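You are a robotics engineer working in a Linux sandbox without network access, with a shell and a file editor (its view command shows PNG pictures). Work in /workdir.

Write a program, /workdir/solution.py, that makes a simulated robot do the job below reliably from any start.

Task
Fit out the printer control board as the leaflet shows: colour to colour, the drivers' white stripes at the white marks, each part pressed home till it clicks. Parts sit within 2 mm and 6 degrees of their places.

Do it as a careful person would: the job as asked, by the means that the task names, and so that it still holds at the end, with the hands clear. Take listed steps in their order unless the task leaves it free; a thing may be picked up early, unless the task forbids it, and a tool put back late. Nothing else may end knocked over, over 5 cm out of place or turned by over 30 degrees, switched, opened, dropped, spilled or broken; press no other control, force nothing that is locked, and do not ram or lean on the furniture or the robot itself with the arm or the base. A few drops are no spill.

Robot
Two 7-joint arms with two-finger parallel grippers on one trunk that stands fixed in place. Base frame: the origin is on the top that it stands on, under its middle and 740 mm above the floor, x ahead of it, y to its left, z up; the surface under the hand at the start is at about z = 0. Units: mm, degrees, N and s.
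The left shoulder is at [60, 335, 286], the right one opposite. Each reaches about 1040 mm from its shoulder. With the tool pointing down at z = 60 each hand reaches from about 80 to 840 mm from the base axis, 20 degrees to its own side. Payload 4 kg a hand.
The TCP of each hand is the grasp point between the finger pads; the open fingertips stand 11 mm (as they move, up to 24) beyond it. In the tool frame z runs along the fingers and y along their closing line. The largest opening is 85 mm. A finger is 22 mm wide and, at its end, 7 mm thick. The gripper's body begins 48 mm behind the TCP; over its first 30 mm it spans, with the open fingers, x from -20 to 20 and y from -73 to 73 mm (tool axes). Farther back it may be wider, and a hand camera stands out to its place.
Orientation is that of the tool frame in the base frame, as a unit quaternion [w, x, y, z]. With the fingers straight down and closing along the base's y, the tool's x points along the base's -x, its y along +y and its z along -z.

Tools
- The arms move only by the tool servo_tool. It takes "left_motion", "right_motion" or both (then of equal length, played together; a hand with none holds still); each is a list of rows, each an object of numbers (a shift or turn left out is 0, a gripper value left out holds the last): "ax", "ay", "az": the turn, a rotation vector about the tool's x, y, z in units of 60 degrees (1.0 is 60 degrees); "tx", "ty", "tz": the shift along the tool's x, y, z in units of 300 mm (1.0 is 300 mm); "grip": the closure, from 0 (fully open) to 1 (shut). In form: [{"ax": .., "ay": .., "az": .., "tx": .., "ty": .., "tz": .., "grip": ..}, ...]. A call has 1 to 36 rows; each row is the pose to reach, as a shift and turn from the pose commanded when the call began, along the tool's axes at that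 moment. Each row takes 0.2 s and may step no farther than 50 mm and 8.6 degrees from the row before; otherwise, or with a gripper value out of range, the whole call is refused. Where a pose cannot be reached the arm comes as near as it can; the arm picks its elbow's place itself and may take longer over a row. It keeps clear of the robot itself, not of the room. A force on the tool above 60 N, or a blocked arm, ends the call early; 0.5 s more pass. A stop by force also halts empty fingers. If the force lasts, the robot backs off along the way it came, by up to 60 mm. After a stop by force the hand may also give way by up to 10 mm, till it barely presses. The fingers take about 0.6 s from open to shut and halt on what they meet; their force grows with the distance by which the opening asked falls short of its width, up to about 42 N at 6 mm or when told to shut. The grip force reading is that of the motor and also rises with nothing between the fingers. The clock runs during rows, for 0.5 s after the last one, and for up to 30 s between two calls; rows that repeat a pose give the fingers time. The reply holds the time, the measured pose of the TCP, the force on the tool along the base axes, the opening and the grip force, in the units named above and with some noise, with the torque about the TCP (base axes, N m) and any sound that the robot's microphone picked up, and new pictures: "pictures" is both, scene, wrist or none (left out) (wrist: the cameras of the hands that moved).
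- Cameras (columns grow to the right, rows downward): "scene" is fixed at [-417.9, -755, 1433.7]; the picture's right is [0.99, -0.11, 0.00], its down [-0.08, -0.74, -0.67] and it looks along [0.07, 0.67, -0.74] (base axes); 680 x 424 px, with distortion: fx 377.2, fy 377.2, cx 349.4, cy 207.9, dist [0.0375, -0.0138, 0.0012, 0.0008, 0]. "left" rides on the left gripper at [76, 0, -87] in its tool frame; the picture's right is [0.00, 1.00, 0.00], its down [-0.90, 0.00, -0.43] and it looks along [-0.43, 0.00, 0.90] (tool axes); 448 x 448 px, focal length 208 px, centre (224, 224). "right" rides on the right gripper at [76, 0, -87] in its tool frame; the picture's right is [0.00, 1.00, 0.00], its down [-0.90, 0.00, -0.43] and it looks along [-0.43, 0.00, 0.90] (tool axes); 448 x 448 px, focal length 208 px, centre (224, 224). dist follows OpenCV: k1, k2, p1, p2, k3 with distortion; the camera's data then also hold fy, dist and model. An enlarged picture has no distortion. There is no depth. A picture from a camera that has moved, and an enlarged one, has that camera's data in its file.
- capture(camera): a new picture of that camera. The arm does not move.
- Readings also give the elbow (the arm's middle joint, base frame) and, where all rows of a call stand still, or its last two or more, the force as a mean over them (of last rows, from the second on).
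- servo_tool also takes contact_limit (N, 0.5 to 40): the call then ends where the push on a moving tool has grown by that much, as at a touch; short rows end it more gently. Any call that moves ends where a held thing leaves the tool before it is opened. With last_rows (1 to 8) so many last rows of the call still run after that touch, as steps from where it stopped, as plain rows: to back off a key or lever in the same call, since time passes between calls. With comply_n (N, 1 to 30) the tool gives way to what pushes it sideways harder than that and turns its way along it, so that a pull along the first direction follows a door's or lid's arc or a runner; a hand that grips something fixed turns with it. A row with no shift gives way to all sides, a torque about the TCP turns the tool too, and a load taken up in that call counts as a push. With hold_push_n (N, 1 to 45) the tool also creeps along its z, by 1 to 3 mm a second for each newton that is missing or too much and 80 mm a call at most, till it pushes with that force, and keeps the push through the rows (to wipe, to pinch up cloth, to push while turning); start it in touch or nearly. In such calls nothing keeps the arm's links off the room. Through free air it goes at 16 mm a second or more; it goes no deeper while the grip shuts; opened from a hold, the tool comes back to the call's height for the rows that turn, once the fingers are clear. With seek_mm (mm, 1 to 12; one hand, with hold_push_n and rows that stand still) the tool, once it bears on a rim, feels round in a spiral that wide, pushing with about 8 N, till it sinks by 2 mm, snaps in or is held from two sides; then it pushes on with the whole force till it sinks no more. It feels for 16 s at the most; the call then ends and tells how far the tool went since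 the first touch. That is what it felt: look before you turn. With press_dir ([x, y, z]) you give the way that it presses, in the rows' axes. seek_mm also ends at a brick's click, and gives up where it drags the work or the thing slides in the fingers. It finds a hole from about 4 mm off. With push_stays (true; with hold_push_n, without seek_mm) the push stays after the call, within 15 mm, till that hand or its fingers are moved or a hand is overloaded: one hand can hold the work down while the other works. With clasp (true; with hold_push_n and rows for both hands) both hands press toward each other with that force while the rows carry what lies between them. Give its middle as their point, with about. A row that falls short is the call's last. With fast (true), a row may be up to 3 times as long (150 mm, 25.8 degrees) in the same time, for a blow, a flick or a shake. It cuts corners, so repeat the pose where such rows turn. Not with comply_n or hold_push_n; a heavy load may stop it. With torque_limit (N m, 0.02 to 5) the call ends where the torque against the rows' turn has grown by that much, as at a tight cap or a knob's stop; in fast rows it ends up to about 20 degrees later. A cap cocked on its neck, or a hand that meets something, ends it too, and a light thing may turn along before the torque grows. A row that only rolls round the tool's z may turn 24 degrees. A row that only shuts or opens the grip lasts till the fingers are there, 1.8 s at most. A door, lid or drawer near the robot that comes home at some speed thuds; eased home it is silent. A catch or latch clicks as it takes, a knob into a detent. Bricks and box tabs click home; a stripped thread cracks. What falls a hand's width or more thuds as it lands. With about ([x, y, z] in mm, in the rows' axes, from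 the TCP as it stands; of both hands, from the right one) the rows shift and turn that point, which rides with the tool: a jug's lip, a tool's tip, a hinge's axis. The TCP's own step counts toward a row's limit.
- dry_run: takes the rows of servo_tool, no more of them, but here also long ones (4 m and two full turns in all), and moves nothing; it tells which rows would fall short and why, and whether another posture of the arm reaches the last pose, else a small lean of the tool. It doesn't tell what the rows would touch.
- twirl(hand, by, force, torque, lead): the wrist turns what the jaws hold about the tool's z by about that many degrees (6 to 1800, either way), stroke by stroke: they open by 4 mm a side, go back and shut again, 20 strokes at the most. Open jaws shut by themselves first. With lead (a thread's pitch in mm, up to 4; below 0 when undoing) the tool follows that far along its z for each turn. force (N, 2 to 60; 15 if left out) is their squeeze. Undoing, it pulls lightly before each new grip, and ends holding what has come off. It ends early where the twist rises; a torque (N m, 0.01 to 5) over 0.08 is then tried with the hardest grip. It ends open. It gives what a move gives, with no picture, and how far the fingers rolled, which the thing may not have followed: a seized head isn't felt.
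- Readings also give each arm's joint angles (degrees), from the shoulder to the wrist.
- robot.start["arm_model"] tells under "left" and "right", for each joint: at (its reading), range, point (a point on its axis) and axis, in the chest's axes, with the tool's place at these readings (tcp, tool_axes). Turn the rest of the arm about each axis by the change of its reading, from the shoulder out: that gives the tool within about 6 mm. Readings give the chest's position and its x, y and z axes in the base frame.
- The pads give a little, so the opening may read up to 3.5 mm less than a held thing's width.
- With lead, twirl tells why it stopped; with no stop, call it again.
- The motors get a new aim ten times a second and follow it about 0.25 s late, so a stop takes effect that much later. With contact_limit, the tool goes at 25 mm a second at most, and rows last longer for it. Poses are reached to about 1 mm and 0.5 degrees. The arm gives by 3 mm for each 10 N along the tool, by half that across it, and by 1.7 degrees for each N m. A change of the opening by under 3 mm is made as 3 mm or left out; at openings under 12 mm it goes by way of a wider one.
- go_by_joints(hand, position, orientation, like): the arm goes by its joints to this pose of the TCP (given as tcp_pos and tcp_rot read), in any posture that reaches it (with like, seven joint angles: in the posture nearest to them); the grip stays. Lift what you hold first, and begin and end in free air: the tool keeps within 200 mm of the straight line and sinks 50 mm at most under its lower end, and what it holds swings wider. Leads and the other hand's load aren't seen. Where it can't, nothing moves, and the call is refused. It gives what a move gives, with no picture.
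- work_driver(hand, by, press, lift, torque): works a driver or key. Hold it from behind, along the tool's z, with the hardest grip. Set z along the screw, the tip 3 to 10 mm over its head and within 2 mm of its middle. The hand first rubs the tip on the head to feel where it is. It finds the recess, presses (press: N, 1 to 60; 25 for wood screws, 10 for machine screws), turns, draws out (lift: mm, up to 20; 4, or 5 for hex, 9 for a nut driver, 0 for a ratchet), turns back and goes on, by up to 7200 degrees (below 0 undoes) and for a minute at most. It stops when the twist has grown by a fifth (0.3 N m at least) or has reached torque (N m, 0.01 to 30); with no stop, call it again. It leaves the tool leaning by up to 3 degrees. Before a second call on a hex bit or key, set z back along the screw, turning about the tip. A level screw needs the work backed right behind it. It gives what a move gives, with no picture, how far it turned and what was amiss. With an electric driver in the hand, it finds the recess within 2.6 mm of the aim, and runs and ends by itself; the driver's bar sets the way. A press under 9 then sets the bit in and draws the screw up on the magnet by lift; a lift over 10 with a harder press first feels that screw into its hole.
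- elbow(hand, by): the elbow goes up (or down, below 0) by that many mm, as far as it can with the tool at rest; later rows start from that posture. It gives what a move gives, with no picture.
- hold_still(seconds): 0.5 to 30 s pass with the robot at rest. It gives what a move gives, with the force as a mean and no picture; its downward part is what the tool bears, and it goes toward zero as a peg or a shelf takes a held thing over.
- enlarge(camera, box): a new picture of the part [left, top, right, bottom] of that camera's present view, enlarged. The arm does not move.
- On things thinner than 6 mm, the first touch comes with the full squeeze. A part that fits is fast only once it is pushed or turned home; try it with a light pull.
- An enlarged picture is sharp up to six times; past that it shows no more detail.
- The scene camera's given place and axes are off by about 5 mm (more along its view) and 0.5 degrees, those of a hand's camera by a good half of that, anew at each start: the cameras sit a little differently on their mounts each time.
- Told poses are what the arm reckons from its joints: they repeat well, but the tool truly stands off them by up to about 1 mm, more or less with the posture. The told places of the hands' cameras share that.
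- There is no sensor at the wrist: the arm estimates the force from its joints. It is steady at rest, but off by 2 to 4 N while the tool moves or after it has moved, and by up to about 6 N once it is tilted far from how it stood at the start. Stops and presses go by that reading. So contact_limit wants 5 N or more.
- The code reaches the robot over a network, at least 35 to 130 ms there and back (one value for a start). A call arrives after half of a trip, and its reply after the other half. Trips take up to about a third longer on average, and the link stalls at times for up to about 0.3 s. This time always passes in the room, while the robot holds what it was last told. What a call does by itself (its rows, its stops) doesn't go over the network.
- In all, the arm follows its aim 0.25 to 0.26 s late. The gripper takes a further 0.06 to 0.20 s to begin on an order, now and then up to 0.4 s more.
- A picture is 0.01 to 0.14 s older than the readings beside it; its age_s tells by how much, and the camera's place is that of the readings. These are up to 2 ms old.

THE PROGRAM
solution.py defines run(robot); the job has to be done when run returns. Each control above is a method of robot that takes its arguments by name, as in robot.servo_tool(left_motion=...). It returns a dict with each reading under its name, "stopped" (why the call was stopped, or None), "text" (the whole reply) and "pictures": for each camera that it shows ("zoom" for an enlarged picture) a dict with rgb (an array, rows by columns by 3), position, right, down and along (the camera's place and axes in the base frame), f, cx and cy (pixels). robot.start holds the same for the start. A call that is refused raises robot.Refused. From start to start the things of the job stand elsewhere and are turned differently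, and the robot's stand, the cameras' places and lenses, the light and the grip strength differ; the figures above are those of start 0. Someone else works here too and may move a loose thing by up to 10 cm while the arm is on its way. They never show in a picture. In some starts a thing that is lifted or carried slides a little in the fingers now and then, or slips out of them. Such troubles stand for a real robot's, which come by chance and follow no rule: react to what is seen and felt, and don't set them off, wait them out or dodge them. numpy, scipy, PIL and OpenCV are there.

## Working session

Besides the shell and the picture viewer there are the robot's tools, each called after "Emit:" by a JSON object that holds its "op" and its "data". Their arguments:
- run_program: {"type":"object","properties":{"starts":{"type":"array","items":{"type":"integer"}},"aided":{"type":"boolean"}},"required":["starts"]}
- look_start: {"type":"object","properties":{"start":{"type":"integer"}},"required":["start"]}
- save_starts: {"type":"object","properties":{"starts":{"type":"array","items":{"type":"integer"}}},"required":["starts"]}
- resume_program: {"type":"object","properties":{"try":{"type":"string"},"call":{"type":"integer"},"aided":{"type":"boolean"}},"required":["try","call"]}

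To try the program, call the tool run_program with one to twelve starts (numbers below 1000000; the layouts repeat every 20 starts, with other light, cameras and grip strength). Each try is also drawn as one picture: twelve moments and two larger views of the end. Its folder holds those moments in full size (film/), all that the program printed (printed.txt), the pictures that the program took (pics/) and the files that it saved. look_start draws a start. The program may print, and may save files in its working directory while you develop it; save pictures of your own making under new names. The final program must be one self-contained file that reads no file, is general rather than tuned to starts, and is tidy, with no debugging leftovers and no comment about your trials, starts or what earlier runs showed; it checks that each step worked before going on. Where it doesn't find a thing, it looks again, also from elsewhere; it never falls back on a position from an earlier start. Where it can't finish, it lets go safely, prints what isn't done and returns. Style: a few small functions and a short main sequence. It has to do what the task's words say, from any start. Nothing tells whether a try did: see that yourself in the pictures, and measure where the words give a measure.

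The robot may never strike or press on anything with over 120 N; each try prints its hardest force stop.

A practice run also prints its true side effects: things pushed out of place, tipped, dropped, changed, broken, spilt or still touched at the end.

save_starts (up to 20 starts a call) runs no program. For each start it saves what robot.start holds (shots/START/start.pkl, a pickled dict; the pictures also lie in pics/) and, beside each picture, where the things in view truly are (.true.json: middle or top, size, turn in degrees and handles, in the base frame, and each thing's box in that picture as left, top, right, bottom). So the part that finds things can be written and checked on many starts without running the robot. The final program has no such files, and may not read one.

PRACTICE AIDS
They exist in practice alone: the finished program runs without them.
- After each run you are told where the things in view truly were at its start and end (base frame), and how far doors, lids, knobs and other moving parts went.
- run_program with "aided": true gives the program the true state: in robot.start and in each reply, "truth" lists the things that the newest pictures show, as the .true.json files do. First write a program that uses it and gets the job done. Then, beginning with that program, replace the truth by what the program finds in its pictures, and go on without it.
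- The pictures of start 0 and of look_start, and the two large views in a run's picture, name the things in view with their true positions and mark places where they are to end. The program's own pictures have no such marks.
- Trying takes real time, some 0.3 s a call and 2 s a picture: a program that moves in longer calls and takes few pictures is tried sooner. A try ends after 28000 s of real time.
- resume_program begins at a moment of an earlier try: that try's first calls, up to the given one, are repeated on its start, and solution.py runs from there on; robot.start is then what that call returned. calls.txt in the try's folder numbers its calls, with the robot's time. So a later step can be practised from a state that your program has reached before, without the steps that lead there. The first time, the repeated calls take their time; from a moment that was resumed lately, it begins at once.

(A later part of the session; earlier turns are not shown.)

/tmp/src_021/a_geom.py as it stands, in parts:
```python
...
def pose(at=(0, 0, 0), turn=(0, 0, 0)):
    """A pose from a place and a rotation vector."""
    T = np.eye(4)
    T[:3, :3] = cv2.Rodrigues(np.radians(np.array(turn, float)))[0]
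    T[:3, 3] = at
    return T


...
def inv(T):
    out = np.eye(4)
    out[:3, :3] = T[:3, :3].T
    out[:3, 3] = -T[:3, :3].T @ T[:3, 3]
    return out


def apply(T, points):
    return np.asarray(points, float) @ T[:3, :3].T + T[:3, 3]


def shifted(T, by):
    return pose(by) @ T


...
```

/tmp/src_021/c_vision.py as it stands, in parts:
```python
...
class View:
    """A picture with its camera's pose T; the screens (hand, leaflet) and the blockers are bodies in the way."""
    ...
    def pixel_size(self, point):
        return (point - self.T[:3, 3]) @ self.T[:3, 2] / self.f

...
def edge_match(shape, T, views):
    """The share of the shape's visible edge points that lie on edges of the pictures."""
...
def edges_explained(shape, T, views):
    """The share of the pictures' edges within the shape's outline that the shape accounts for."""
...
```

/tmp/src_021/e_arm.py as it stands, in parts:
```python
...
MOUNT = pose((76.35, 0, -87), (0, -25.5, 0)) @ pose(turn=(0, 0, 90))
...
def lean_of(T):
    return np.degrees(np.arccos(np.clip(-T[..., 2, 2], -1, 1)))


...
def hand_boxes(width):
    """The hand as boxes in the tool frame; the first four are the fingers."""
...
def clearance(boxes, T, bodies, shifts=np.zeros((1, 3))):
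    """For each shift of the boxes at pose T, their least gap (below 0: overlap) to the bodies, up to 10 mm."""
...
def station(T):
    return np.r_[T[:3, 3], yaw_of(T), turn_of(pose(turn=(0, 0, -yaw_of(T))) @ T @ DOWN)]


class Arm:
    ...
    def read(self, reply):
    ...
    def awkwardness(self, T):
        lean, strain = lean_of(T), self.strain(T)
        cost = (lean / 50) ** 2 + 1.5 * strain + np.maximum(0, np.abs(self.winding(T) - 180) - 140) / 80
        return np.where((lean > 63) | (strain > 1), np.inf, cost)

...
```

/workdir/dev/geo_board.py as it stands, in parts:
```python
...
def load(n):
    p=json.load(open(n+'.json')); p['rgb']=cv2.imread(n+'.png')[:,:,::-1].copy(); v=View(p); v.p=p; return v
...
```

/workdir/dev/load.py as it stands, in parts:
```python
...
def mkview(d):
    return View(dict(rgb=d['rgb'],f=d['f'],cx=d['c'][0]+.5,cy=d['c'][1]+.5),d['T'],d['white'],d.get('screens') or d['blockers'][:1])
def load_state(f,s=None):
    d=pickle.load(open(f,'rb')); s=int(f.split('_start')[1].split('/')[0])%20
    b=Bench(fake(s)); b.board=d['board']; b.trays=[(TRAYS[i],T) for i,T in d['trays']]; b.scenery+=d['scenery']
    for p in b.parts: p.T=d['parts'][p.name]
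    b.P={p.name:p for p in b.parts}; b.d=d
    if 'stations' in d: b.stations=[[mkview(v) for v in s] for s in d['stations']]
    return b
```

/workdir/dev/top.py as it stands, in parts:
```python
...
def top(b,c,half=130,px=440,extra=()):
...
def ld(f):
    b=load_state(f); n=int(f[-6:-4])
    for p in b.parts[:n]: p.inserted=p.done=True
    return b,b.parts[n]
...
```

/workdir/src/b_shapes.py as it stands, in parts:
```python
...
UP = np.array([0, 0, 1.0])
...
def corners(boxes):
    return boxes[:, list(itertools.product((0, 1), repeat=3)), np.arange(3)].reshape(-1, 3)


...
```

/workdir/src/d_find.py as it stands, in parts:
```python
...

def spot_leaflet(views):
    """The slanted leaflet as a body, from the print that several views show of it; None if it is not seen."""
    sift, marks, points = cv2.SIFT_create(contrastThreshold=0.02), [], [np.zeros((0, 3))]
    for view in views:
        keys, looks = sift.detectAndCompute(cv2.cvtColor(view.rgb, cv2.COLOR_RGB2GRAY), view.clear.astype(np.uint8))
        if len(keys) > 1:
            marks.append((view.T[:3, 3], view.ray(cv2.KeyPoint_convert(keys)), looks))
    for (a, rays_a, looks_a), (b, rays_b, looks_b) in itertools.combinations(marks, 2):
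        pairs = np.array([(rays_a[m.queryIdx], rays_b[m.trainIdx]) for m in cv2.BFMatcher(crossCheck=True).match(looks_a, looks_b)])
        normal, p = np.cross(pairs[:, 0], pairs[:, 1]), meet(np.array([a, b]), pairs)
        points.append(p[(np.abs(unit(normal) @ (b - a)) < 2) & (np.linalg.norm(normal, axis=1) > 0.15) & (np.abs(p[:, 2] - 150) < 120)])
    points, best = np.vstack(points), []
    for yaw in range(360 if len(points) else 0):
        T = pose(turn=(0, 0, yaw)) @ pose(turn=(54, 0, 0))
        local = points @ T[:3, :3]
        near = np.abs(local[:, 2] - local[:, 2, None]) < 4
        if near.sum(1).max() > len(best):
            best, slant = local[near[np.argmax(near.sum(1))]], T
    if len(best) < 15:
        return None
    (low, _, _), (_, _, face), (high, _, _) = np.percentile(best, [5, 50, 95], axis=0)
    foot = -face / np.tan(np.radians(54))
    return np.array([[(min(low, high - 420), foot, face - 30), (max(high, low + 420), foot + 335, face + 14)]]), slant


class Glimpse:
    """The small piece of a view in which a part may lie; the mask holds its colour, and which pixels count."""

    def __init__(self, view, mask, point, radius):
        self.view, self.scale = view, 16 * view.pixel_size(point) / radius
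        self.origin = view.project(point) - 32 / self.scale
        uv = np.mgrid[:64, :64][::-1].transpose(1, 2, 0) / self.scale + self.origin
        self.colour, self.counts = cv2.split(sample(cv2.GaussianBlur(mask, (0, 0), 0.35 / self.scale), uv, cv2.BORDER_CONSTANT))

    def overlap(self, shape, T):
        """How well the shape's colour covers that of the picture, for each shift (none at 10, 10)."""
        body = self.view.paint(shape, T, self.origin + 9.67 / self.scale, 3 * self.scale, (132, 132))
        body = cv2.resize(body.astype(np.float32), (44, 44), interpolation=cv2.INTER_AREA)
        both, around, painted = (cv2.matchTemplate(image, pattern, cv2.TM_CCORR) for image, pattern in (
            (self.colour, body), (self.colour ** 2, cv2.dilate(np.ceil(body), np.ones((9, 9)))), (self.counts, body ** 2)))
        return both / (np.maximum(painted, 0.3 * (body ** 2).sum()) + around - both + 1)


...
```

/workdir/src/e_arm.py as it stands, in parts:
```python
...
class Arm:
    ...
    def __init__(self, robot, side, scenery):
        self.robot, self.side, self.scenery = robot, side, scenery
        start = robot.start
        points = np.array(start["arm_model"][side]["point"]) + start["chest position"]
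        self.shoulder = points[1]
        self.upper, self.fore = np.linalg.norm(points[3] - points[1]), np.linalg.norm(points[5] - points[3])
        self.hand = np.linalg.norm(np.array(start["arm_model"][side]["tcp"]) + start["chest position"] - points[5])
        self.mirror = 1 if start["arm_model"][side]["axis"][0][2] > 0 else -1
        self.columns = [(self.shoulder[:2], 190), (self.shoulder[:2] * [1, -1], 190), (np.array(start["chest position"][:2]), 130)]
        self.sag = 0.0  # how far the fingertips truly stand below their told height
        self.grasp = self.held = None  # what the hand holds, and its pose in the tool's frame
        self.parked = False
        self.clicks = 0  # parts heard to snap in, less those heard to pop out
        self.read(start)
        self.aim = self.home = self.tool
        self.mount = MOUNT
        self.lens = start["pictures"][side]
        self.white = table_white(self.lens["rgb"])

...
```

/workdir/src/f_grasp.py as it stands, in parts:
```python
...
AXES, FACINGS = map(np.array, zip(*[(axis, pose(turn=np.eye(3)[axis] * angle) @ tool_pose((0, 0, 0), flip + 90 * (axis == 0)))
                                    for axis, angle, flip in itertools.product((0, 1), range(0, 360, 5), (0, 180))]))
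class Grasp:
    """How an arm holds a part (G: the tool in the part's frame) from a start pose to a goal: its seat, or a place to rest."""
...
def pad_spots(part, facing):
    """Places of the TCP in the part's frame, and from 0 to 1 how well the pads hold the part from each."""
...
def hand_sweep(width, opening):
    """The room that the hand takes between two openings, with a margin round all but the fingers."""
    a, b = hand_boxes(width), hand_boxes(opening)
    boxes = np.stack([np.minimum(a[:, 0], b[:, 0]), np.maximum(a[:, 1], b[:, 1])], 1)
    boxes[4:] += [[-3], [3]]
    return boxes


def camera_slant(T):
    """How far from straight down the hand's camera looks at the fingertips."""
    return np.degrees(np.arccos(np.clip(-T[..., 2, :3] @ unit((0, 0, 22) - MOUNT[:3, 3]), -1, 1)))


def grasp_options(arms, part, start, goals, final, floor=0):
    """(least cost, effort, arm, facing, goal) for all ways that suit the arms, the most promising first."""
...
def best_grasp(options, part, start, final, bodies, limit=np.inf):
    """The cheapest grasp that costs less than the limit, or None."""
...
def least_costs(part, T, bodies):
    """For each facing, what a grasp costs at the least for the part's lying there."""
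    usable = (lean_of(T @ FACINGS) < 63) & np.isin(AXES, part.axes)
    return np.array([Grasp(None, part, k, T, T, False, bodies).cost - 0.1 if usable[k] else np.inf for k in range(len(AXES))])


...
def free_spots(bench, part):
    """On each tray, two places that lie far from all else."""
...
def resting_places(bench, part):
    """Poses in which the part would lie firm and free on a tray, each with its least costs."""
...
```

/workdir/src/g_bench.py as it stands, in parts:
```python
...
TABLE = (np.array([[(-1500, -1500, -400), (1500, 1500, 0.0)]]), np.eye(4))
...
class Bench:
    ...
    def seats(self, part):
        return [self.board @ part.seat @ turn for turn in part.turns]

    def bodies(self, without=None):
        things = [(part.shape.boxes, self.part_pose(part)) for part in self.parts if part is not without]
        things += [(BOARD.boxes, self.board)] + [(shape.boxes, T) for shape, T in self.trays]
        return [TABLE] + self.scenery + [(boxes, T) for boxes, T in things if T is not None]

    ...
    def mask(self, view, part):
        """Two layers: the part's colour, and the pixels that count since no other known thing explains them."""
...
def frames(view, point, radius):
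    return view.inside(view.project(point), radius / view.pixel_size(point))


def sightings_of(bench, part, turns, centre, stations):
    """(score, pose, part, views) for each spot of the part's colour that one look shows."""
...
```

View /workdir/dev/m.png

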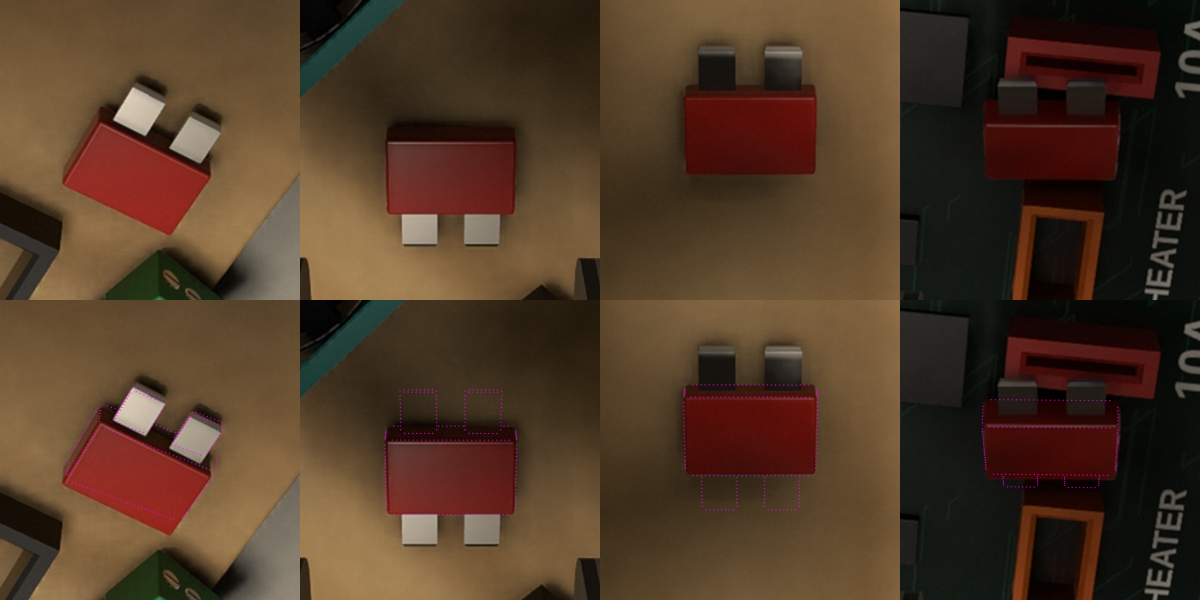

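```bash
cd /workdir && cat > /tmp/t.py <<'E'
exec(open('dev/load.py').read())
ims=[];ms=[]
for f in ('001','046'):
    d=pickle.load(open(f'runs/022_start15/{f}_look.pkl','rb'))
    c,st=d['looks'][-1]
    for s in st:
        tgt=np.array([220,-482,10.]) if f=='001' else np.array([320,-465,10.])
        vs=[mkview(v) for v in s]; v=min((v for v in vs if frames(v,tgt,14)),key=lambda v:v.pixel_size(tgt),default=vs[0])
        print(v.white,v.pixel_size(tgt))
        ims.append(cv2.resize(v.rgb[:,:,::-1],(300,300))); ms.append(cv2.resize((np.dstack([v.mask('teal'),v.mask('wood')*.3,v.mask('red')])*255).astype(np.uint8),(300,300)))
cv2.imwrite('dev/m.png',np.vstack([np.hstack(ims),np.hstack(ms)]))
for r in sorted(glob.glob('runs/02[12]*')):
    d=pickle.load(open(r+'/001_look.pkl','rb')); print(r[5:],*[st[0][0]['white'] for c,st in d['looks']],end='; ')
E
python3 /tmp/t.py
```

```text
[1.09 1.02 0.9 ] 0.24961548285737561
[1.09 1.02 0.9 ] 0.162467461721369
[1.09 1.02 0.9 ] 0.2026138375878233
[1.09 1.02 0.9 ] 0.20314508715326696
021_start1 [1.07 1.01 0.92] [1.04 1.01 0.95]; 021_start10 [1.03 1.01 0.96] [1.06 1.01 0.94]; 021_start11 [1.04 1.   0.96] [0.97 1.02 1.02]; 021_start12 [1.07 1.01 0.92] [1.04 1.02 0.95]; 021_start3 [1.04 1.01 0.95] [1.04 1.01 0.95]; 021_start5 [1.05 1.01 0.93] [1.07 1.01 0.92]; 021_start6 [0.96 1.   1.03] [1.01 1.   0.99]; 021_start8 [1.07 1.   0.93] [1.05 1.01 0.94]; 022_start12 [1.07 1.01 0.92] [1.04 1.02 0.95]; 022_start14 [1.06 1.02 0.92] [1.09 1.01 0.9 ]; 022_start15 [1.09 1.02 0.9 ] [1.09 1.02 0.9 ]; 022_start16 [1.11 1.   0.9 ] [1.11 1.   0.9 ]; 022_start17 [1.04 1.01 0.95] [1.06 1.01 0.93]; 022_start18 [1.03 1.02 0.95] [1.05 1.   0.94]; 022_start19 [1.11 1.01 0.89] [1.08 1.   0.92]; 022_start3 [1.04 1.01 0.95] [1.04 1.01 0.95]; 022_start7 [1.06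 1.01 0.93] [1.06 1.01 0.93]; 
```

View /workdir/dev/m.png

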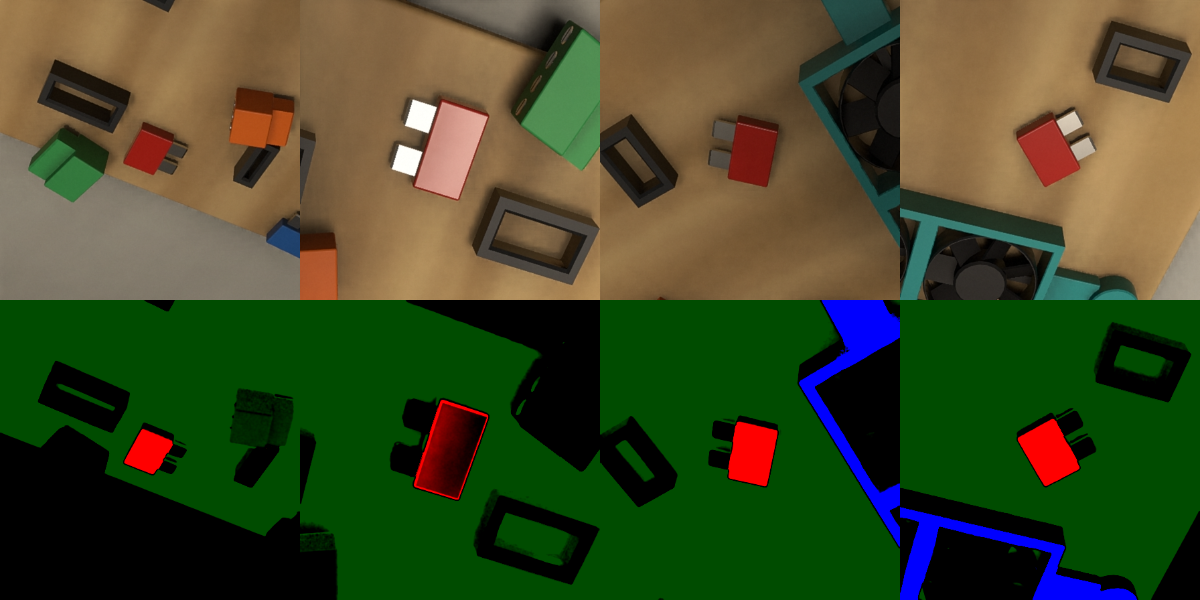

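```bash
cd /workdir && cat > dev/t_rec.py <<'E'
exec(open('dev/load.py').read())
# t_rec.py look.pkl 'part name' [any]
b=load_state(sys.argv[1]); p=b.P[sys.argv[2]]; p.T=None
looks=[(c,[[mkview(v) for v in s] for s in st]) for c,st in b.d['looks']]
_l=likeness; _s=silhouettes
def desc(T): return f"{apply(T,p.middle).round(1)} up {T[2,:3].round(1)} z-> {T[:3,2].round(1)}"
def likeness(part,T,views,masks):
    r=_l(part,T,views,masks); print('   ',desc(T),'%.2f edge %.2f expl %.2f'%(r,edge_match(part.shape,T,views),edges_explained(part.shape,T,views))); return r
def silhouettes(part,point,*a):
    r=_s(part,point,*a); print('spot',point)
    for v,T in r[:6]: print('  sil %.2f'%v,desc(T))
    return r
for look in looks[-1:]:
    for seen in itertools.islice(sightings_of(b,p,(any_turns if len(sys.argv)>3 else resting_turns)(p),*look),1): print('=> %.2f'%seen[0])
E
python3 dev/t_rec.py runs/022_start15/046_look.pkl 'red fuse'; python3 dev/t_rec.py runs/022_start15/001_look.pkl 'red fuse';  python3 dev/t_rec.py runs/022_start15/001_look.pkl 'teal fan bridge'
```

```text
spot [ 319.69 -465.21   14.  ]
  sil 0.84 [ 318.5 -462.    12.9] up [-1.  0.  0.] z-> [ 0.7 -0.7  0. ]
  sil 0.83 [ 323.2 -467.3   10.4] up [-1.  0.  0.] z-> [-0.7  0.7  0. ]
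  sil 0.82 [ 317.9 -462.5   12.9] up [-1.  0.  0.] z-> [ 0.8 -0.6  0. ]
  sil 0.80 [ 318.8 -461.7   12. ] up [0. 1. 0.] z-> [ 0.6 -0.8  0. ]
  sil 0.80 [ 323.5 -466.7   13.2] up [-1.  0.  0.] z-> [-0.8  0.6  0. ]
  sil 0.80 [ 323.2 -467.3   10.4] up [0. 1. 0.] z-> [-0.7  0.7  0. ]
    [ 319.5 -461.8   12.9] up [-1.  0. -0.] z-> [ 0.7 -0.7 -0. ] 0.64 edge 0.47 expl 0.61
    [ 323.2 -467.2   10.6] up [-1.  0.  0.] z-> [-0.7  0.7  0. ] 0.70 edge 0.50 expl 0.77
    [ 319.7 -461.3   11.9] up [-0.1  1.   0. ] z-> [ 0.7 -0.7  0. ] 0.59 edge 0.36 expl 0.66
    [ 323.5 -467.1    8. ] up [ 0.  1. -0.] z-> [-0.7  0.7 -0. ] 0.55 edge 0.28 expl 0.58
    [ 321.6 -467.9   11.5] up [-0.  1. -0.] z-> [-0.2  1.  -0. ] 0.50 edge 0.17 expl 0.55
    [ 317.8 -463.3   10.9] up [-0.  1.  0.] z-> [ 0.9 -0.4  0. ] 0.53 edge 0.22 expl 0.59
    [ 321.5 -460.9   10.6] up [0. 1. 0.] z-> [ 0.1 -1.   0. ] 0.50 edge 0.18 expl 0.57
    [ 324.2 -465.1   12.1] up [ 0.  1. -0.] z-> [-1.   0.1 -0. ] 0.47 edge 0.15 expl 0.53
=> 0.70
spot [ 221.68 -480.16   14.  ]
  sil 0.59 [ 220.5 -475.    13.2] up [-1.  0.  0.] z-> [ 0.1 -1.   0. ]
  sil 0.56 [ 220.2 -479.7    6.2] up [0. 0. 1.] z-> [0. 0. 1.]
  sil 0.56 [ 220.2 -479.7    6.2] up [0. 0. 1.] z-> [0. 0. 1.]
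  sil 0.58 [ 221.2 -474.7   12.8] up [-1.  0.  0.] z-> [-0.1 -1.   0. ]
  sil 0.58 [ 221.8 -481.7   12. ] up [-1.  0.  0.] z-> [-0.1  1.   0. ]
  sil 0.57 [ 218.6 -477.8   11. ] up [0. 1. 0.] z-> [ 0.9 -0.5  0. ]
    [ 221.3 -475.    10.9] up [-1.  0.  0.] z-> [ 0. -1.  0.] 0.52 edge 0.36 expl 0.60
    [ 220.6 -479.6    5.8] up [ 0. -0.  1.] z-> [-0. -0.  1.] 0.34 edge 0.12 expl 0.34
    [ 221.7 -481.5   11.2] up [-1. -0. -0.] z-> [-0.  1. -0.] 0.56 edge 0.49 expl 0.61
    [ 219.  -478.    10.3] up [-0.  1. -0.] z-> [ 0.8 -0.5 -0. ] 0.36 edge 0.12 expl 0.39
    [ 225.  -482.    15.4] up [-0.  1.  0.] z-> [-0.  1.  0.] 0.40 edge 0.21 expl 0.43
    [ 221.5 -482.8    8.2] up [-0.  1.  0.] z-> [-0.7  0.7  0. ] 0.39 edge 0.15 expl 0.46
    [ 224.9 -475.1   15.3] up [0.  1.  0.1] z-> [ 0.  -1.   0.1] 0.37 edge 0.16 expl 0.41
    [ 220.  -479.1   15.3] up [ 0.1  0.  -1. ] z-> [ 0.   0.1 -1. ] 0.39 edge 0.13 expl 0.50
=> 0.56
spot [ 369.68 -496.16    6.  ]
  sil 0.68 [ 369.5 -495.1   20.4] up [0. 0. 1.] z-> [0. 0. 1.]
  sil 0.67 [ 369.5 -495.1   20.4] up [0. 0. 1.] z-> [0. 0. 1.]
  sil 0.63 [ 369.5 -495.1   20.4] up [0. 0. 1.] z-> [0. 0. 1.]
  sil 0.60 [ 368.1 -493.2   20.8] up [0. 0. 1.] z-> [0. 0. 1.]
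  sil 0.59 [ 369.5 -495.1   20.4] up [0. 0. 1.] z-> [0. 0. 1.]
  sil 0.55 [ 369.5 -495.1   20.4] up [0. 0. 1.] z-> [0. 0. 1.]
spot [ 369.55 -495.12   20.37]
  sil 0.61 [ 369.5 -495.1   20.4] up [0. 0. 1.] z-> [0. 0. 1.]
  sil 0.61 [ 369.5 -495.1   20.4] up [0. 0. 1.] z-> [0. 0. 1.]
  sil 0.59 [ 369.5 -495.1   20.4] up [0. 0. 1.] z-> [0. 0. 1.]
  sil 0.56 [ 369.5 -495.1   20.4] up [0. 0. 1.] z-> [0. 0. 1.]
  sil 0.54 [ 369.5 -495.1   20.4] up [0. 0. 1.] z-> [0. 0. 1.]
  sil 0.52 [ 369.5 -495.1   20.4] up [0. 0. 1.] z-> [0. 0. 1.]
    [ 369.5 -494.2   18.7] up [-0.   0.1  1. ] z-> [-0.1 -0.   1. ] 0.46 edge 0.37 expl 0.36
=> 0.48
```

```bash
cd /workdir && sed -n '/== blue fuse/,/GAVE UP/p' runs/022_start19/log.txt | grep -v "swing\|tray\|try \|  board" | cut -c1-150 | head -70; grep -B12 -A8 "HEARD pop" runs/022_start19/log.txt | grep -v "swing\|tray\|try " | cut -c1-130
```

```text
== blue fuse t 946.1 real 1525
 plan left  REST  cost 2.55 axis 1 open+10 touch 1 start [ 322. -328.   34.   99.    0.   10.] goal [334.  64.  34.  30.   0.  10.] 81s
  locate 054_loc_blue_fuse [ 0.  -0.3 -0.2 -0.1  0.   0. ] match 0.84 like 0.76 
        TRUE [0.6 0.6 0.5] yaw -79 tilt 90/90
  lower -1.2 [-0.2 -0.6] 
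  picked w 18.8 of 19.0
  lower 0.1 [ 0.7 -0.1] stop
 plan left  REST  cost 1.27 axis 1 open+10 touch 1 start [ 330.   62.   33. -150.    0.    0.] goal [ 330.   62.   33. -150.    0.    0.] 69s
  locate 055_loc_blue_fuse [ 0.  -0.6  0.9 -0.1  0.   0. ] match 0.69 like 0.77 
        TRUE [-0.6  0.5 -0.5] yaw 66 tilt 90/90
  lower -1.3 [ 0.1 -0.2] 
  picked w 18.8 of 19.0
  lower -0.2 [ 0.2 -0.4] stop
 plan left  REST  cost 1.27 axis 1 open+10 touch 1 start [ 330.   62.   33. -150.    0.    0.] goal [ 330.   62.   33. -150.    0.    0.] 47s
  locate 056_loc_blue_fuse [ 0.  -0.7  0.1 -0.1  0.   0. ] match 0.69 like 0.77 
        TRUE [0.1 0.1 0.5] yaw -150 tilt 90/90
  lower -1.2 [-0.1  0.1] 
  picked w 18.8 of 19.0
  lower 0.4 [ 0.1 -0. ] stop
 plan left  REST  cost 1.27 axis 1 open+10 touch 1 start [ 330.   62.   33. -150.    0.    0.] goal [ 330.   62.   33. -150.    0.    0.] 48s
  locate 057_loc_blue_fuse [ 0.  -0.3  0.2 -0.1  0.   0. ] match 0.68 like 0.79 
        TRUE [0.2 0.7 0.5] yaw -150 tilt 90/90
  lower -1.2 [-0.2  0.1] 
  picked w 18.8 of 19.0
  lower 1.0 [ 0.  -0.6] stop
 plan left  REST  cost 1.27 axis 1 open+10 touch 1 start [ 330.   62.   33. -150.    0.    0.] goal [ 330.   62.   33. -150.    0.    0.] 41s
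  locate 058_loc_blue_fuse [ 0.  -0.7  0.4  0.6  0.   0. ] match 0.70 like 0.78 
        TRUE [-0.2 -0.1  0.5] yaw -151 tilt 90/90
  lower -1.2 [-0.3  0. ] 
  picked w 19.1 of 19.0
  lower 0.8 [0.  0.2] stop
 plan left  REST  cost 1.27 axis 1 open+10 touch 1 start [ 330.   62.   33. -150.    0.    0.] goal [ 330.   62.   33. -150.    0.    0.] 52s
  locate 059_loc_blue_fuse [ 0.   0.1 -0.2  1.   0.   0. ] match 0.69 like 0.78 
        TRUE [-0.3 -0.4  0.5] yaw -151 tilt 90/90
  lower -1.5 [-0.3 -0.5] 
  picked w 18.8 of 19.0
  lower -0.4 [ 0.2 -0.2] stop
 plan left  REST  cost 1.27 axis 1 open+10 touch 1 start [ 330.   62.   33. -150.    0.    0.] goal [ 330.   62.   33. -150.    0.    0.] 50s
  locate 060_loc_blue_fuse [ 0.  -0.6  0.3  0.   0.   0. ] match 0.68 like 0.78 
        TRUE [-0.1 -0.1  0.5] yaw -150 tilt 90/90
  lower -1.2 [ 0.3 -0.1] 
  picked w 18.8 of 19.0
  lower -0.1 [ 0.1 -0.1] stop
 plan left  REST  cost 1.27 axis 1 open+10 touch 1 start [ 330.   62.   33. -150.    0.    0.] goal [ 330.   62.   33. -150.    0.    0.] 39s
  locate 061_loc_blue_fuse [ 0.  -0.2 -0.1  0.3  0.   0. ] match 0.68 like 0.75 
        TRUE [-0.5 -0.2  0.5] yaw -150 tilt 90/90
  lower -1.2 [0.2 0.1] 
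  picked w 18.8 of 19.0
  lower -0.3 [0.5 0.4] stop
 plan left  REST  cost 1.27 axis 1 open+10 touch 1 start [ 330.   62.   33. -150.    0.    0.] goal [ 330.   62.   33. -150.    0.    0.] 49s
  locate 062_loc_blue_fuse [ 0.  -0.2  0.5  0.3  0.   0. ] match 0.69 like 0.78 
        TRUE [0.  0.5 0.5] yaw -150 tilt 90/90
  lower -1.4 [ 0.6 -0.5] 
  picked w 18.8 of 19.0
  lower 0.0 [-0.1 -0. ] stop
 plan left  REST  cost 1.27 axis 1 open+10 touch 1 start [ 330.   62.   33. -150.    0.    0.] goal [ 330.   62.   33. -150.    0.    0.] 48s
  locate 063_loc_blue_fuse [ 0.  -0.7 -0.6 -0.4  0.   0. ] match 0.70 like 0.78 
        TRUE [-0.3  0.3  0.5] yaw -150 tilt 90/90
  lower -1.4 [-0.1 -0.5] 
  picked w 18.8 of 19.0
  lower -0.4 [ 0.1 -0.2] stop
GAVE UP blue fuse
  lower -2.8 [0.6 0.1] 
  picked w 20.5 of 20.3
  held [-0.2 -0.1 -0.1] [ 0.1  0.  -0.1] match 0.71 w 20.5
        TRUE [ 0.   0.4 -0.5] yaw -92 tilt 1/0
  board 015_aim True [0.  0.2 0.  0. ] match 0.79
  lower -0.3 [0.2 0.3] 
  held [-0.1  0.  -0.1] [ 0.  -0.6  0.1] match 0.44 w 20.5
        TRUE [-0.5 -0.1 -0.1] yaw -92 tilt 0/1
  board 016_aim True [-0.2  0.1 -0.1 -0.1] match 0.73
  push 11 from 1.5 [1. 0. 1.] to 1.3 [ 0. -1. 12.]  w 20.5
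    HEARD snap t 306.8
  push 28 from 1.3 [ 0. -1. 12.] to 1.0 [-2. -1. 25.] clicked w 20.5
    HEARD pop t 308.3
  board  True [ 0.1 -0.1  0.1  0.1] match 0.79
  locate 017_loc_blue_driver [-0.1  0.3  0.   0.   0.  -0.3] match 0.73 like 0.77 twin 0.53
        TRUE [ 0.7  0.5 -0.2] yaw -92 tilt 0/0
  way round 018_way_blue_driver False 0.77 0.53
  lower -3.0 [0.2 0.6] stop
    HEARD snap t 323.2
  push 53 from 1.1 [-1. -0.  1.] to -0.4 [-2. -1. 12.] clicked w 0.0
  board  True [-0.1 -0.1  0.   0. ] match 0.77
```

```bash
cd /workdir && cat > /tmp/t.py <<'E'
exec(open('dev/top.py').read().split("if __name__")[0])
for r in sorted(glob.glob('runs/022*')):
    d=pickle.load(open(r+'/state_00.pkl','rb'))
    for bx,S in d['scenery']: print(r[5:],'yaw %.0f'%np.degrees(np.arctan2(S[1,0],S[0,0])),[apply(S,c).round().tolist() for c in corners(bx)[[1,5]]])
b,p=ld('runs/022_start19/state_09.pkl'); bodies=b.bodies(p)
for seat in b.seats(p)[:1]:
  for k in range(len(AXES)):
    T=seat@shifted(FACINGS[k],p.body.mean(0))@pose((0,0,-20)); l=lean_of(T)
    if AXES[k]==1 and round(l) in (25,30,35,40,45,50,60):
        g=Grasp(None,p,k,seat,seat,True,bodies); print(station(T).round()[[3,5]],'cost %.1f'%g.cost,[round(float(a.awkwardness(T)),1) for a in b.arms],'slant %.0f'%camera_slant(T))
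E
python3 /tmp/t.py;  sed -n '/== red fuse/,/== blue fuse/p' runs/022_start19/log.txt | grep "plan"
```

```text
022_start12 yaw 89 [[386.0, -355.0, 8.0], [399.0, 377.0, 8.0]]
022_start14 yaw -97 [[476.0, 130.0, 8.0], [391.0, -567.0, 8.0]]
022_start15 yaw -98 [[526.0, -47.0, 8.0], [442.0, -649.0, 8.0]]
022_start16 yaw -93 [[448.0, 125.0, 8.0], [414.0, -532.0, 8.0]]
022_start17 yaw -90 [[466.0, 343.0, 8.0], [466.0, -266.0, 8.0]]
022_start18 yaw -87 [[415.0, 73.0, 8.0], [444.0, -486.0, 8.0]]
022_start19 yaw -80 [[422.0, 134.0, 8.0], [528.0, -467.0, 8.0]]
022_start3 yaw -96 [[478.0, 53.0, 8.0], [408.0, -610.0, 8.0]]
022_start7 yaw -83 [[424.0, 10.0, 8.0], [493.0, -550.0, 8.0]]
[-92.  25.] cost 0.8 [1.5, inf] slant 10
[ 88. -25.] cost 0.8 [1.2, inf] slant 60
[-92.  30.] cost 0.8 [inf, inf] slant 5
[ 88. -30.] cost 0.8 [inf, inf] slant 65
[-92.  35.] cost 0.9 [inf, inf] slant 0
[ 88. -35.] cost 0.9 [inf, inf] slant 70
[-92.  40.] cost 0.9 [inf, inf] slant 5
[ 88. -40.] cost 0.9 [inf, inf] slant 75
[-92.  45.] cost 0.9 [inf, inf] slant 10
[ 88. -45.] cost 0.9 [inf, inf] slant 80
[-92.  50.] cost 0.9 [inf, inf] slant 15
[ 88. -50.] cost 0.9 [inf, inf] slant 85
[-92.  60.] cost 0.9 [inf, inf] slant 25
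[ 88. -60.] cost inf [inf, inf] slant 95
[-92. -60.] cost inf [1.4, 1.4] slant 95
[88. 60.] cost 0.9 [1.4, 1.7] slant 25
[-92. -50.] cost 0.9 [1.0, 1.0] slant 85
[88. 50.] cost 0.9 [1.0, 1.2] slant 15
[-92. -45.] cost 0.9 [0.9, 0.8] slant 80
[88. 45.] cost 0.9 [0.8, 1.0] slant 10
[-92. -40.] cost 0.9 [0.7, 0.6] slant 75
[88. 40.] cost 0.9 [0.6, 0.8] slant 5
[-92. -35.] cost 0.9 [0.6, 0.5] slant 70
[88. 35.] cost 0.9 [0.5, 0.6] slant 0
[-92. -30.] cost 0.8 [0.5, 0.4] slant 65
[88. 30.] cost 0.8 [0.4, 0.5] slant 5
[-92. -25.] cost 0.8 [0.4, 0.3] slant 60
[88. 25.] cost 0.8 [0.3, 0.3] slant 10
 plan right final cost 5.25 axis 1 open+10 touch 1 start [ 212. -351.   33. -160.    0.  -45.] goal [ 247. -148.   42.   88.    0.   45.] 3s
```

```bash
cd /workdir && cat > /tmp/t.py <<'E'
exec(open('dev/top.py').read().split("if __name__")[0])
b,p=ld('runs/022_start19/state_09.pkl'); bodies=b.bodies(p); arms=b.arms; seats=b.seats(p)
print([s.round() for s in free_spots(b,p)])
here,legs=least_costs(p,p.T,bodies),[]
for T,floor in resting_places(b,p):
    there,onward=grasp_options(arms,p,p.T,[T],False,np.maximum(here,floor)),grasp_options(arms,p,T,seats,True,floor)
    legs+=[(there,onward,onward[0][0] if onward else 14,T)] if there else []
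print(len(legs))
for i,(there,onward,least,T) in enumerate(sorted(legs,key=lambda l:l[0][0][0]+l[2])[:120]):
    s=best_grasp(onward,p,T,True,bodies); f=best_grasp(there,p,p.T,False,bodies) if s or i<12 else None
    if s or i<12: print(i,T[:2,3].round(),T[2,:3].round(),T[:2,2].round(1),'%.1f %.1f'%(there[0][0],least),len(onward),'first',f and round(f.cost,1),'second',s and (round(s.cost,1),station(s.start@s.G).round()[[3,5]]))
cv2.imwrite('dev/m.png',top(b,np.array([330,-150,0]),330,700))
E
timeout 550 python3 /tmp/t.py | head -40
```

```text
[array([327.,  60.,   8.]), array([367., -10.,   8.]), array([ 348., -430.,    8.]), array([ 398., -330.,    8.])]
69
0 [318.  60.] [-1.  0.  0.] [1. 0.] 2.2 4.2 22 first 2.4 second None
1 [319.  56.] [-1.  0.  0.] [0.9 0.5] 2.2 4.2 19 first 2.4 second None
2 [323.  52.] [-1.  0.  0.] [0.5 0.9] 2.2 4.2 17 first 2.4 second None
3 [336.  65.] [-1.  0.  0.] [-0.9 -0.5] 2.2 4.2 22 first 2.4 second None
4 [332.  69.] [-1.  0.  0.] [-0.5 -0.9] 2.2 4.2 17 first 2.4 second None
5 [359. -14.] [-1.  0.  0.] [0.9 0.5] 2.2 4.2 19 first 2.4 second None
6 [363. -18.] [-1.  0.  0.] [0.5 0.9] 2.2 4.2 19 first 2.4 second None
7 [367. -19.] [-1.  0.  0.] [0. 1.] 2.2 4.2 21 first 2.4 second None
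8 [377. -10.] [-1.  0.  0.] [-1.  0.] 2.2 4.2 22 first 2.4 second None
9 [376.  -5.] [-1.  0.  0.] [-0.9 -0.5] 2.2 4.2 15 first 2.4 second None
10 [372.  -1.] [-1.  0.  0.] [-0.5 -0.9] 2.2 4.2 15 first 2.4 second None
11 [327.  70.] [-1.  0.  0.] [-0. -1.] 2.3 4.2 22 first 2.4 second None
```

```bash
cd /workdir && cat > /tmp/t.py <<'E'
exec(open('dev/top.py').read().split("if __name__")[0])
for run in ('022_start19','022_start3','022_start18'):
  b,p=ld(f'runs/{run}/state_09.pkl'); bodies=b.bodies(p); seat=b.seats(p)[0]; print(run,b.board[2,3].round(2))
  flat=next(T for T,f in resting_places(b,p) if abs(T[2,0])>.9)
  for k in range(len(AXES)):
    T=seat@FACINGS[k]; s=station(T).round(); F=flat@FACINGS[k]
    if AXES[k]==1 and 25<lean_of(T)<63 and lean_of(F)<63 and min(a.awkwardness(seat@shifted(FACINGS[k],p.body.mean(0))@pose((0,0,-20))) for a in b.arms)<9 or 0:
        spots,w=pad_spots(p,k); H=hand_sweep(19,24)
        g=clearance(H,shifted(seat,3*UP)@FACINGS[k],bodies,spots@seat[:3,:3].T); h=clearance(hand_sweep(19,23),F,[(TABLE[0],pose((0,0,8)))],spots@flat[:3,:3].T)
        print('  ',s[[3,5]],'goal %.1f start %.1f both %.2f'%(g.max(),h.max(),np.minimum(g,h).max()),end=';')
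  print()
E
python3 /tmp/t.py; grep -A1 "== blue fuse" runs/022_start{3,18}/log.txt | cut -c1-170; grep -h "plan.*final" runs/022_start{3,18}/log.txt | sed -n '10p;24p'
```

```text
022_start19 -0.07
   [-92. -60.] goal -2.8 start 0.6 both -4.04;   [88. 60.] goal 7.8 start 0.6 both -0.18;   [-92. -55.] goal 9.0 start 0.5 both -0.00;   [88. 55.] goal 10.0 start 0.5 both -0.00;   [-92. -50.] goal 10.0 start 0.5 both -0.00;   [88. 50.] goal 10.0 start 0.5 both -0.00;   [-92. -45.] goal 10.0 start 0.5 both -0.00;   [88. 45.] goal 10.0 start 0.5 both -0.00;   [-92. -40.] goal 10.0 start 0.5 both -0.00;   [88. 40.] goal 10.0 start -4.4 both -4.44;   [-92. -35.] goal 10.0 start 0.8 both -0.00;   [88. 35.] goal 10.0 start -16.4 both -16.38;   [-92. -30.] goal 10.0 start 1.0 both -0.00;   [88. 30.] goal 10.0 start -28.3 both -28.26;
022_start3 -0.05
   [-92. -60.] goal -2.8 start 0.6 both -4.04;   [88. 60.] goal 7.8 start 0.6 both -0.18;   [-92. -55.] goal 9.0 start 0.5 both -0.00;   [88. 55.] goal 10.0 start 0.5 both -0.00;   [-92. -50.] goal 10.0 start 0.5 both -0.00;   [88. 50.] goal 10.0 start 0.5 both -0.00;   [-92. -45.] goal 10.0 start 0.5 both -0.00;   [88. 45.] goal 10.0 start 0.5 both -0.00;   [-92. -40.] goal 10.0 start 0.5 both -0.00;   [88. 40.] goal 10.0 start -4.4 both -4.44;   [-92. -35.] goal 10.0 start 0.8 both -0.00;   [88. 35.] goal 10.0 start -16.4 both -16.38;   [-92. -30.] goal 10.0 start 1.0 both -0.00;   [88. 30.] goal 10.0 start -28.3 both -28.26;
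022_start18 -0.11
   [-94. -60.] goal -2.8 start 0.6 both -4.04;   [86. 60.] goal 7.8 start 0.6 both -0.18;   [-94. -55.] goal 9.0 start 0.5 both -0.00;   [86. 55.] goal 10.0 start 0.5 both -0.00;   [-94. -50.] goal 10.0 start 0.5 both -0.00;   [86. 50.] goal 10.0 start 0.5 both -0.00;   [-94. -45.] goal 10.0 start 0.5 both -0.00;   [86. 45.] goal 10.0 start 0.5 both -0.00;   [-94. -40.] goal 10.0 start 0.5 both -0.00;   [86. 40.] goal 10.0 start -4.4 both -4.44;   [-94. -35.] goal 10.0 start 0.8 both -0.00;   [86. 35.] goal 10.0 start -16.4 both -16.38;   [-94. -30.] goal 10.0 start 1.0 both -0.00;   [86. 30.] goal 10.0 start -28.3 both -28.26;
runs/022_start3/log.txt:== blue fuse t 715.4 real 1252
runs/022_start3/log.txt- plan right final cost 5.65 axis 1 open+10 touch 1 start [ 330. -477.   35. -151.    0.  -30.] goal [ 232. -263.   36.  -92.    0.   60.] 3s
--
runs/022_start18/log.txt:== blue fuse t 767.1 real 1372
runs/022_start18/log.txt- plan right final cost 5.57 axis 1 open+10 touch 1 start [ 217. -483.   35. -163.    0.  -30.] goal [ 244. -268.   35.  -94.    0.   60.] 4s
 plan right final cost 5.65 axis 1 open+10 touch 1 start [ 330. -477.   35. -151.    0.  -30.] goal [ 232. -263.   36.  -92.    0.   60.] 3s
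 plan right final cost 5.57 axis 1 open+10 touch 1 start [ 217. -483.   35. -163.    0.  -30.] goal [ 244. -268.   35.  -94.    0.   60.] 4s
```

```bash
cd /workdir && cat > dev/t_leaf2.py <<'E'
exec(open('dev/load.py').read())
cv2.setNumThreads(1)
import inspect,os
src=open('src/d_find.py').read(); a=src.index('def spot_leaflet'); b=src.index('class Glimpse')
exec(src[a:b].replace('    if len(best) <','    INFO[:]=[len(points),len(best),np.ptp(np.percentile(best,[10,90],axis=0),axis=0)[:2].round() if len(best) else 0]\n    if len(best) <'))
INFO=[]
def views(run):
    d=pickle.load(open(run+'/state_00.pkl','rb')); out=[]
    for k,side in enumerate(('left','right')):
        fs=sorted(glob.glob(f'{run}/pics/*_{side}.json'))[:3]
        for f in fs:
            p=json.load(open(f)); p['rgb']=cv2.imread(f[:-4]+'png')[:,:,::-1]
            C=pose(p['position']); C[:3,:3]=Rotation.from_matrix(np.array([p[k] for k in('right','down','along')]).T).as_matrix()
            tool=shifted(C@inv(MOUNT),-d['sags'][k]*UP); out.append(View(p,tool@d['mounts'][k],np.ones(3),[(hand_boxes(85)[:9],tool)]))
    return out,d
for run in sys.argv[1:]:
    vs,d=views(run); r=spot_leaflet(vs,*([d['board'][:3,3]] if spot_leaflet.__code__.co_argcount>1 else []))
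    if r is None: print(run[5:],INFO,None); continue
    bx,S=r; print(run[5:],INFO,'yaw %.0f'%np.degrees(np.arctan2(S[1,0],S[0,0])),[apply(S,c).round().tolist()[:2] for c in corners(bx)[[1,5]]])
E
python3 dev/t_leaf2.py runs/02[012]*
```

```text
020_start0 [71, 47, array([182.,  44.])] yaw -93 [[490.0, 211.0], [455.0, -443.0]]
020_start16 [211, 156, array([96., 56.])] yaw -93 [[448.0, 126.0], [411.0, -575.0]]
020_start2 [177, 136, array([186.,  39.])] yaw -90 [[489.0, 134.0], [489.0, -505.0]]
020_start3 [149, 107, array([144.,  41.])] yaw -96 [[479.0, 67.0], [416.0, -531.0]]
020_start4 [257, 196, array([202.,  51.])] yaw -96 [[502.0, 210.0], [441.0, -364.0]]
020_start5 [408, 281, array([166.,  41.])] yaw -93 [[476.0, 366.0], [443.0, -264.0]]
020_start7 [138, 123, array([187.,  43.])] yaw -83 [[424.0, 12.0], [502.0, -622.0]]
020_start9 [229, 158, array([156.,  40.])] yaw -83 [[427.0, 358.0], [507.0, -288.0]]
021_start1 [291, 197, array([170.,  48.])] yaw -86 [[412.0, 142.0], [456.0, -488.0]]
021_start10 [209, 143, array([129.,  57.])] yaw -96 [[462.0, 397.0], [389.0, -295.0]]
021_start11 [90, 54, array([181.,  25.])] yaw -89 [[454.0, 349.0], [466.0, -299.0]]
021_start12 [100, 72, array([173.,  37.])] yaw -93 [[500.0, 343.0], [466.0, -305.0]]
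021_start3 [108, 60, array([151.,  24.])] yaw -97 [[482.0, 44.0], [401.0, -610.0]]
021_start5 [370, 247, array([166.,  42.])] yaw -93 [[476.0, 362.0], [443.0, -264.0]]
021_start6 [341, 280, array([176.,  47.])] yaw -90 [[459.0, 360.0], [459.0, -296.0]]
021_start8 [304, 219, array([178.,  56.])] yaw -90 [[429.0, 367.0], [429.0, -279.0]]
022_start12 [25, 13, array([112.,  30.])] None
022_start14 [100, 61, array([133.,  81.])] yaw -99 [[488.0, 130.0], [379.0, -560.0]]
022_start15 [117, 84, array([208.,  28.])] yaw -97 [[521.0, -44.0], [447.0, -649.0]]
022_start16 [225, 170, array([174.,  57.])] yaw -94 [[453.0, 126.0], [407.0, -530.0]]
022_start17 [212, 159, array([208.,  28.])] yaw -90 [[466.0, 342.0], [466.0, -263.0]]
022_start18 [370, 271, array([236.,  54.])] yaw -87 [[415.0, 72.0], [444.0, -486.0]]
022_start19 [81, 58, array([229.,  48.])] yaw -79 [[416.0, 131.0], [532.0, -467.0]]
022_start3 [130, 104, array([149.,  39.])] yaw -98 [[490.0, 68.0], [395.0, -607.0]]
022_start7 [120, 98, array([194.,  37.])] yaw -83 [[424.0, 10.0], [502.0, -621.0]]
```

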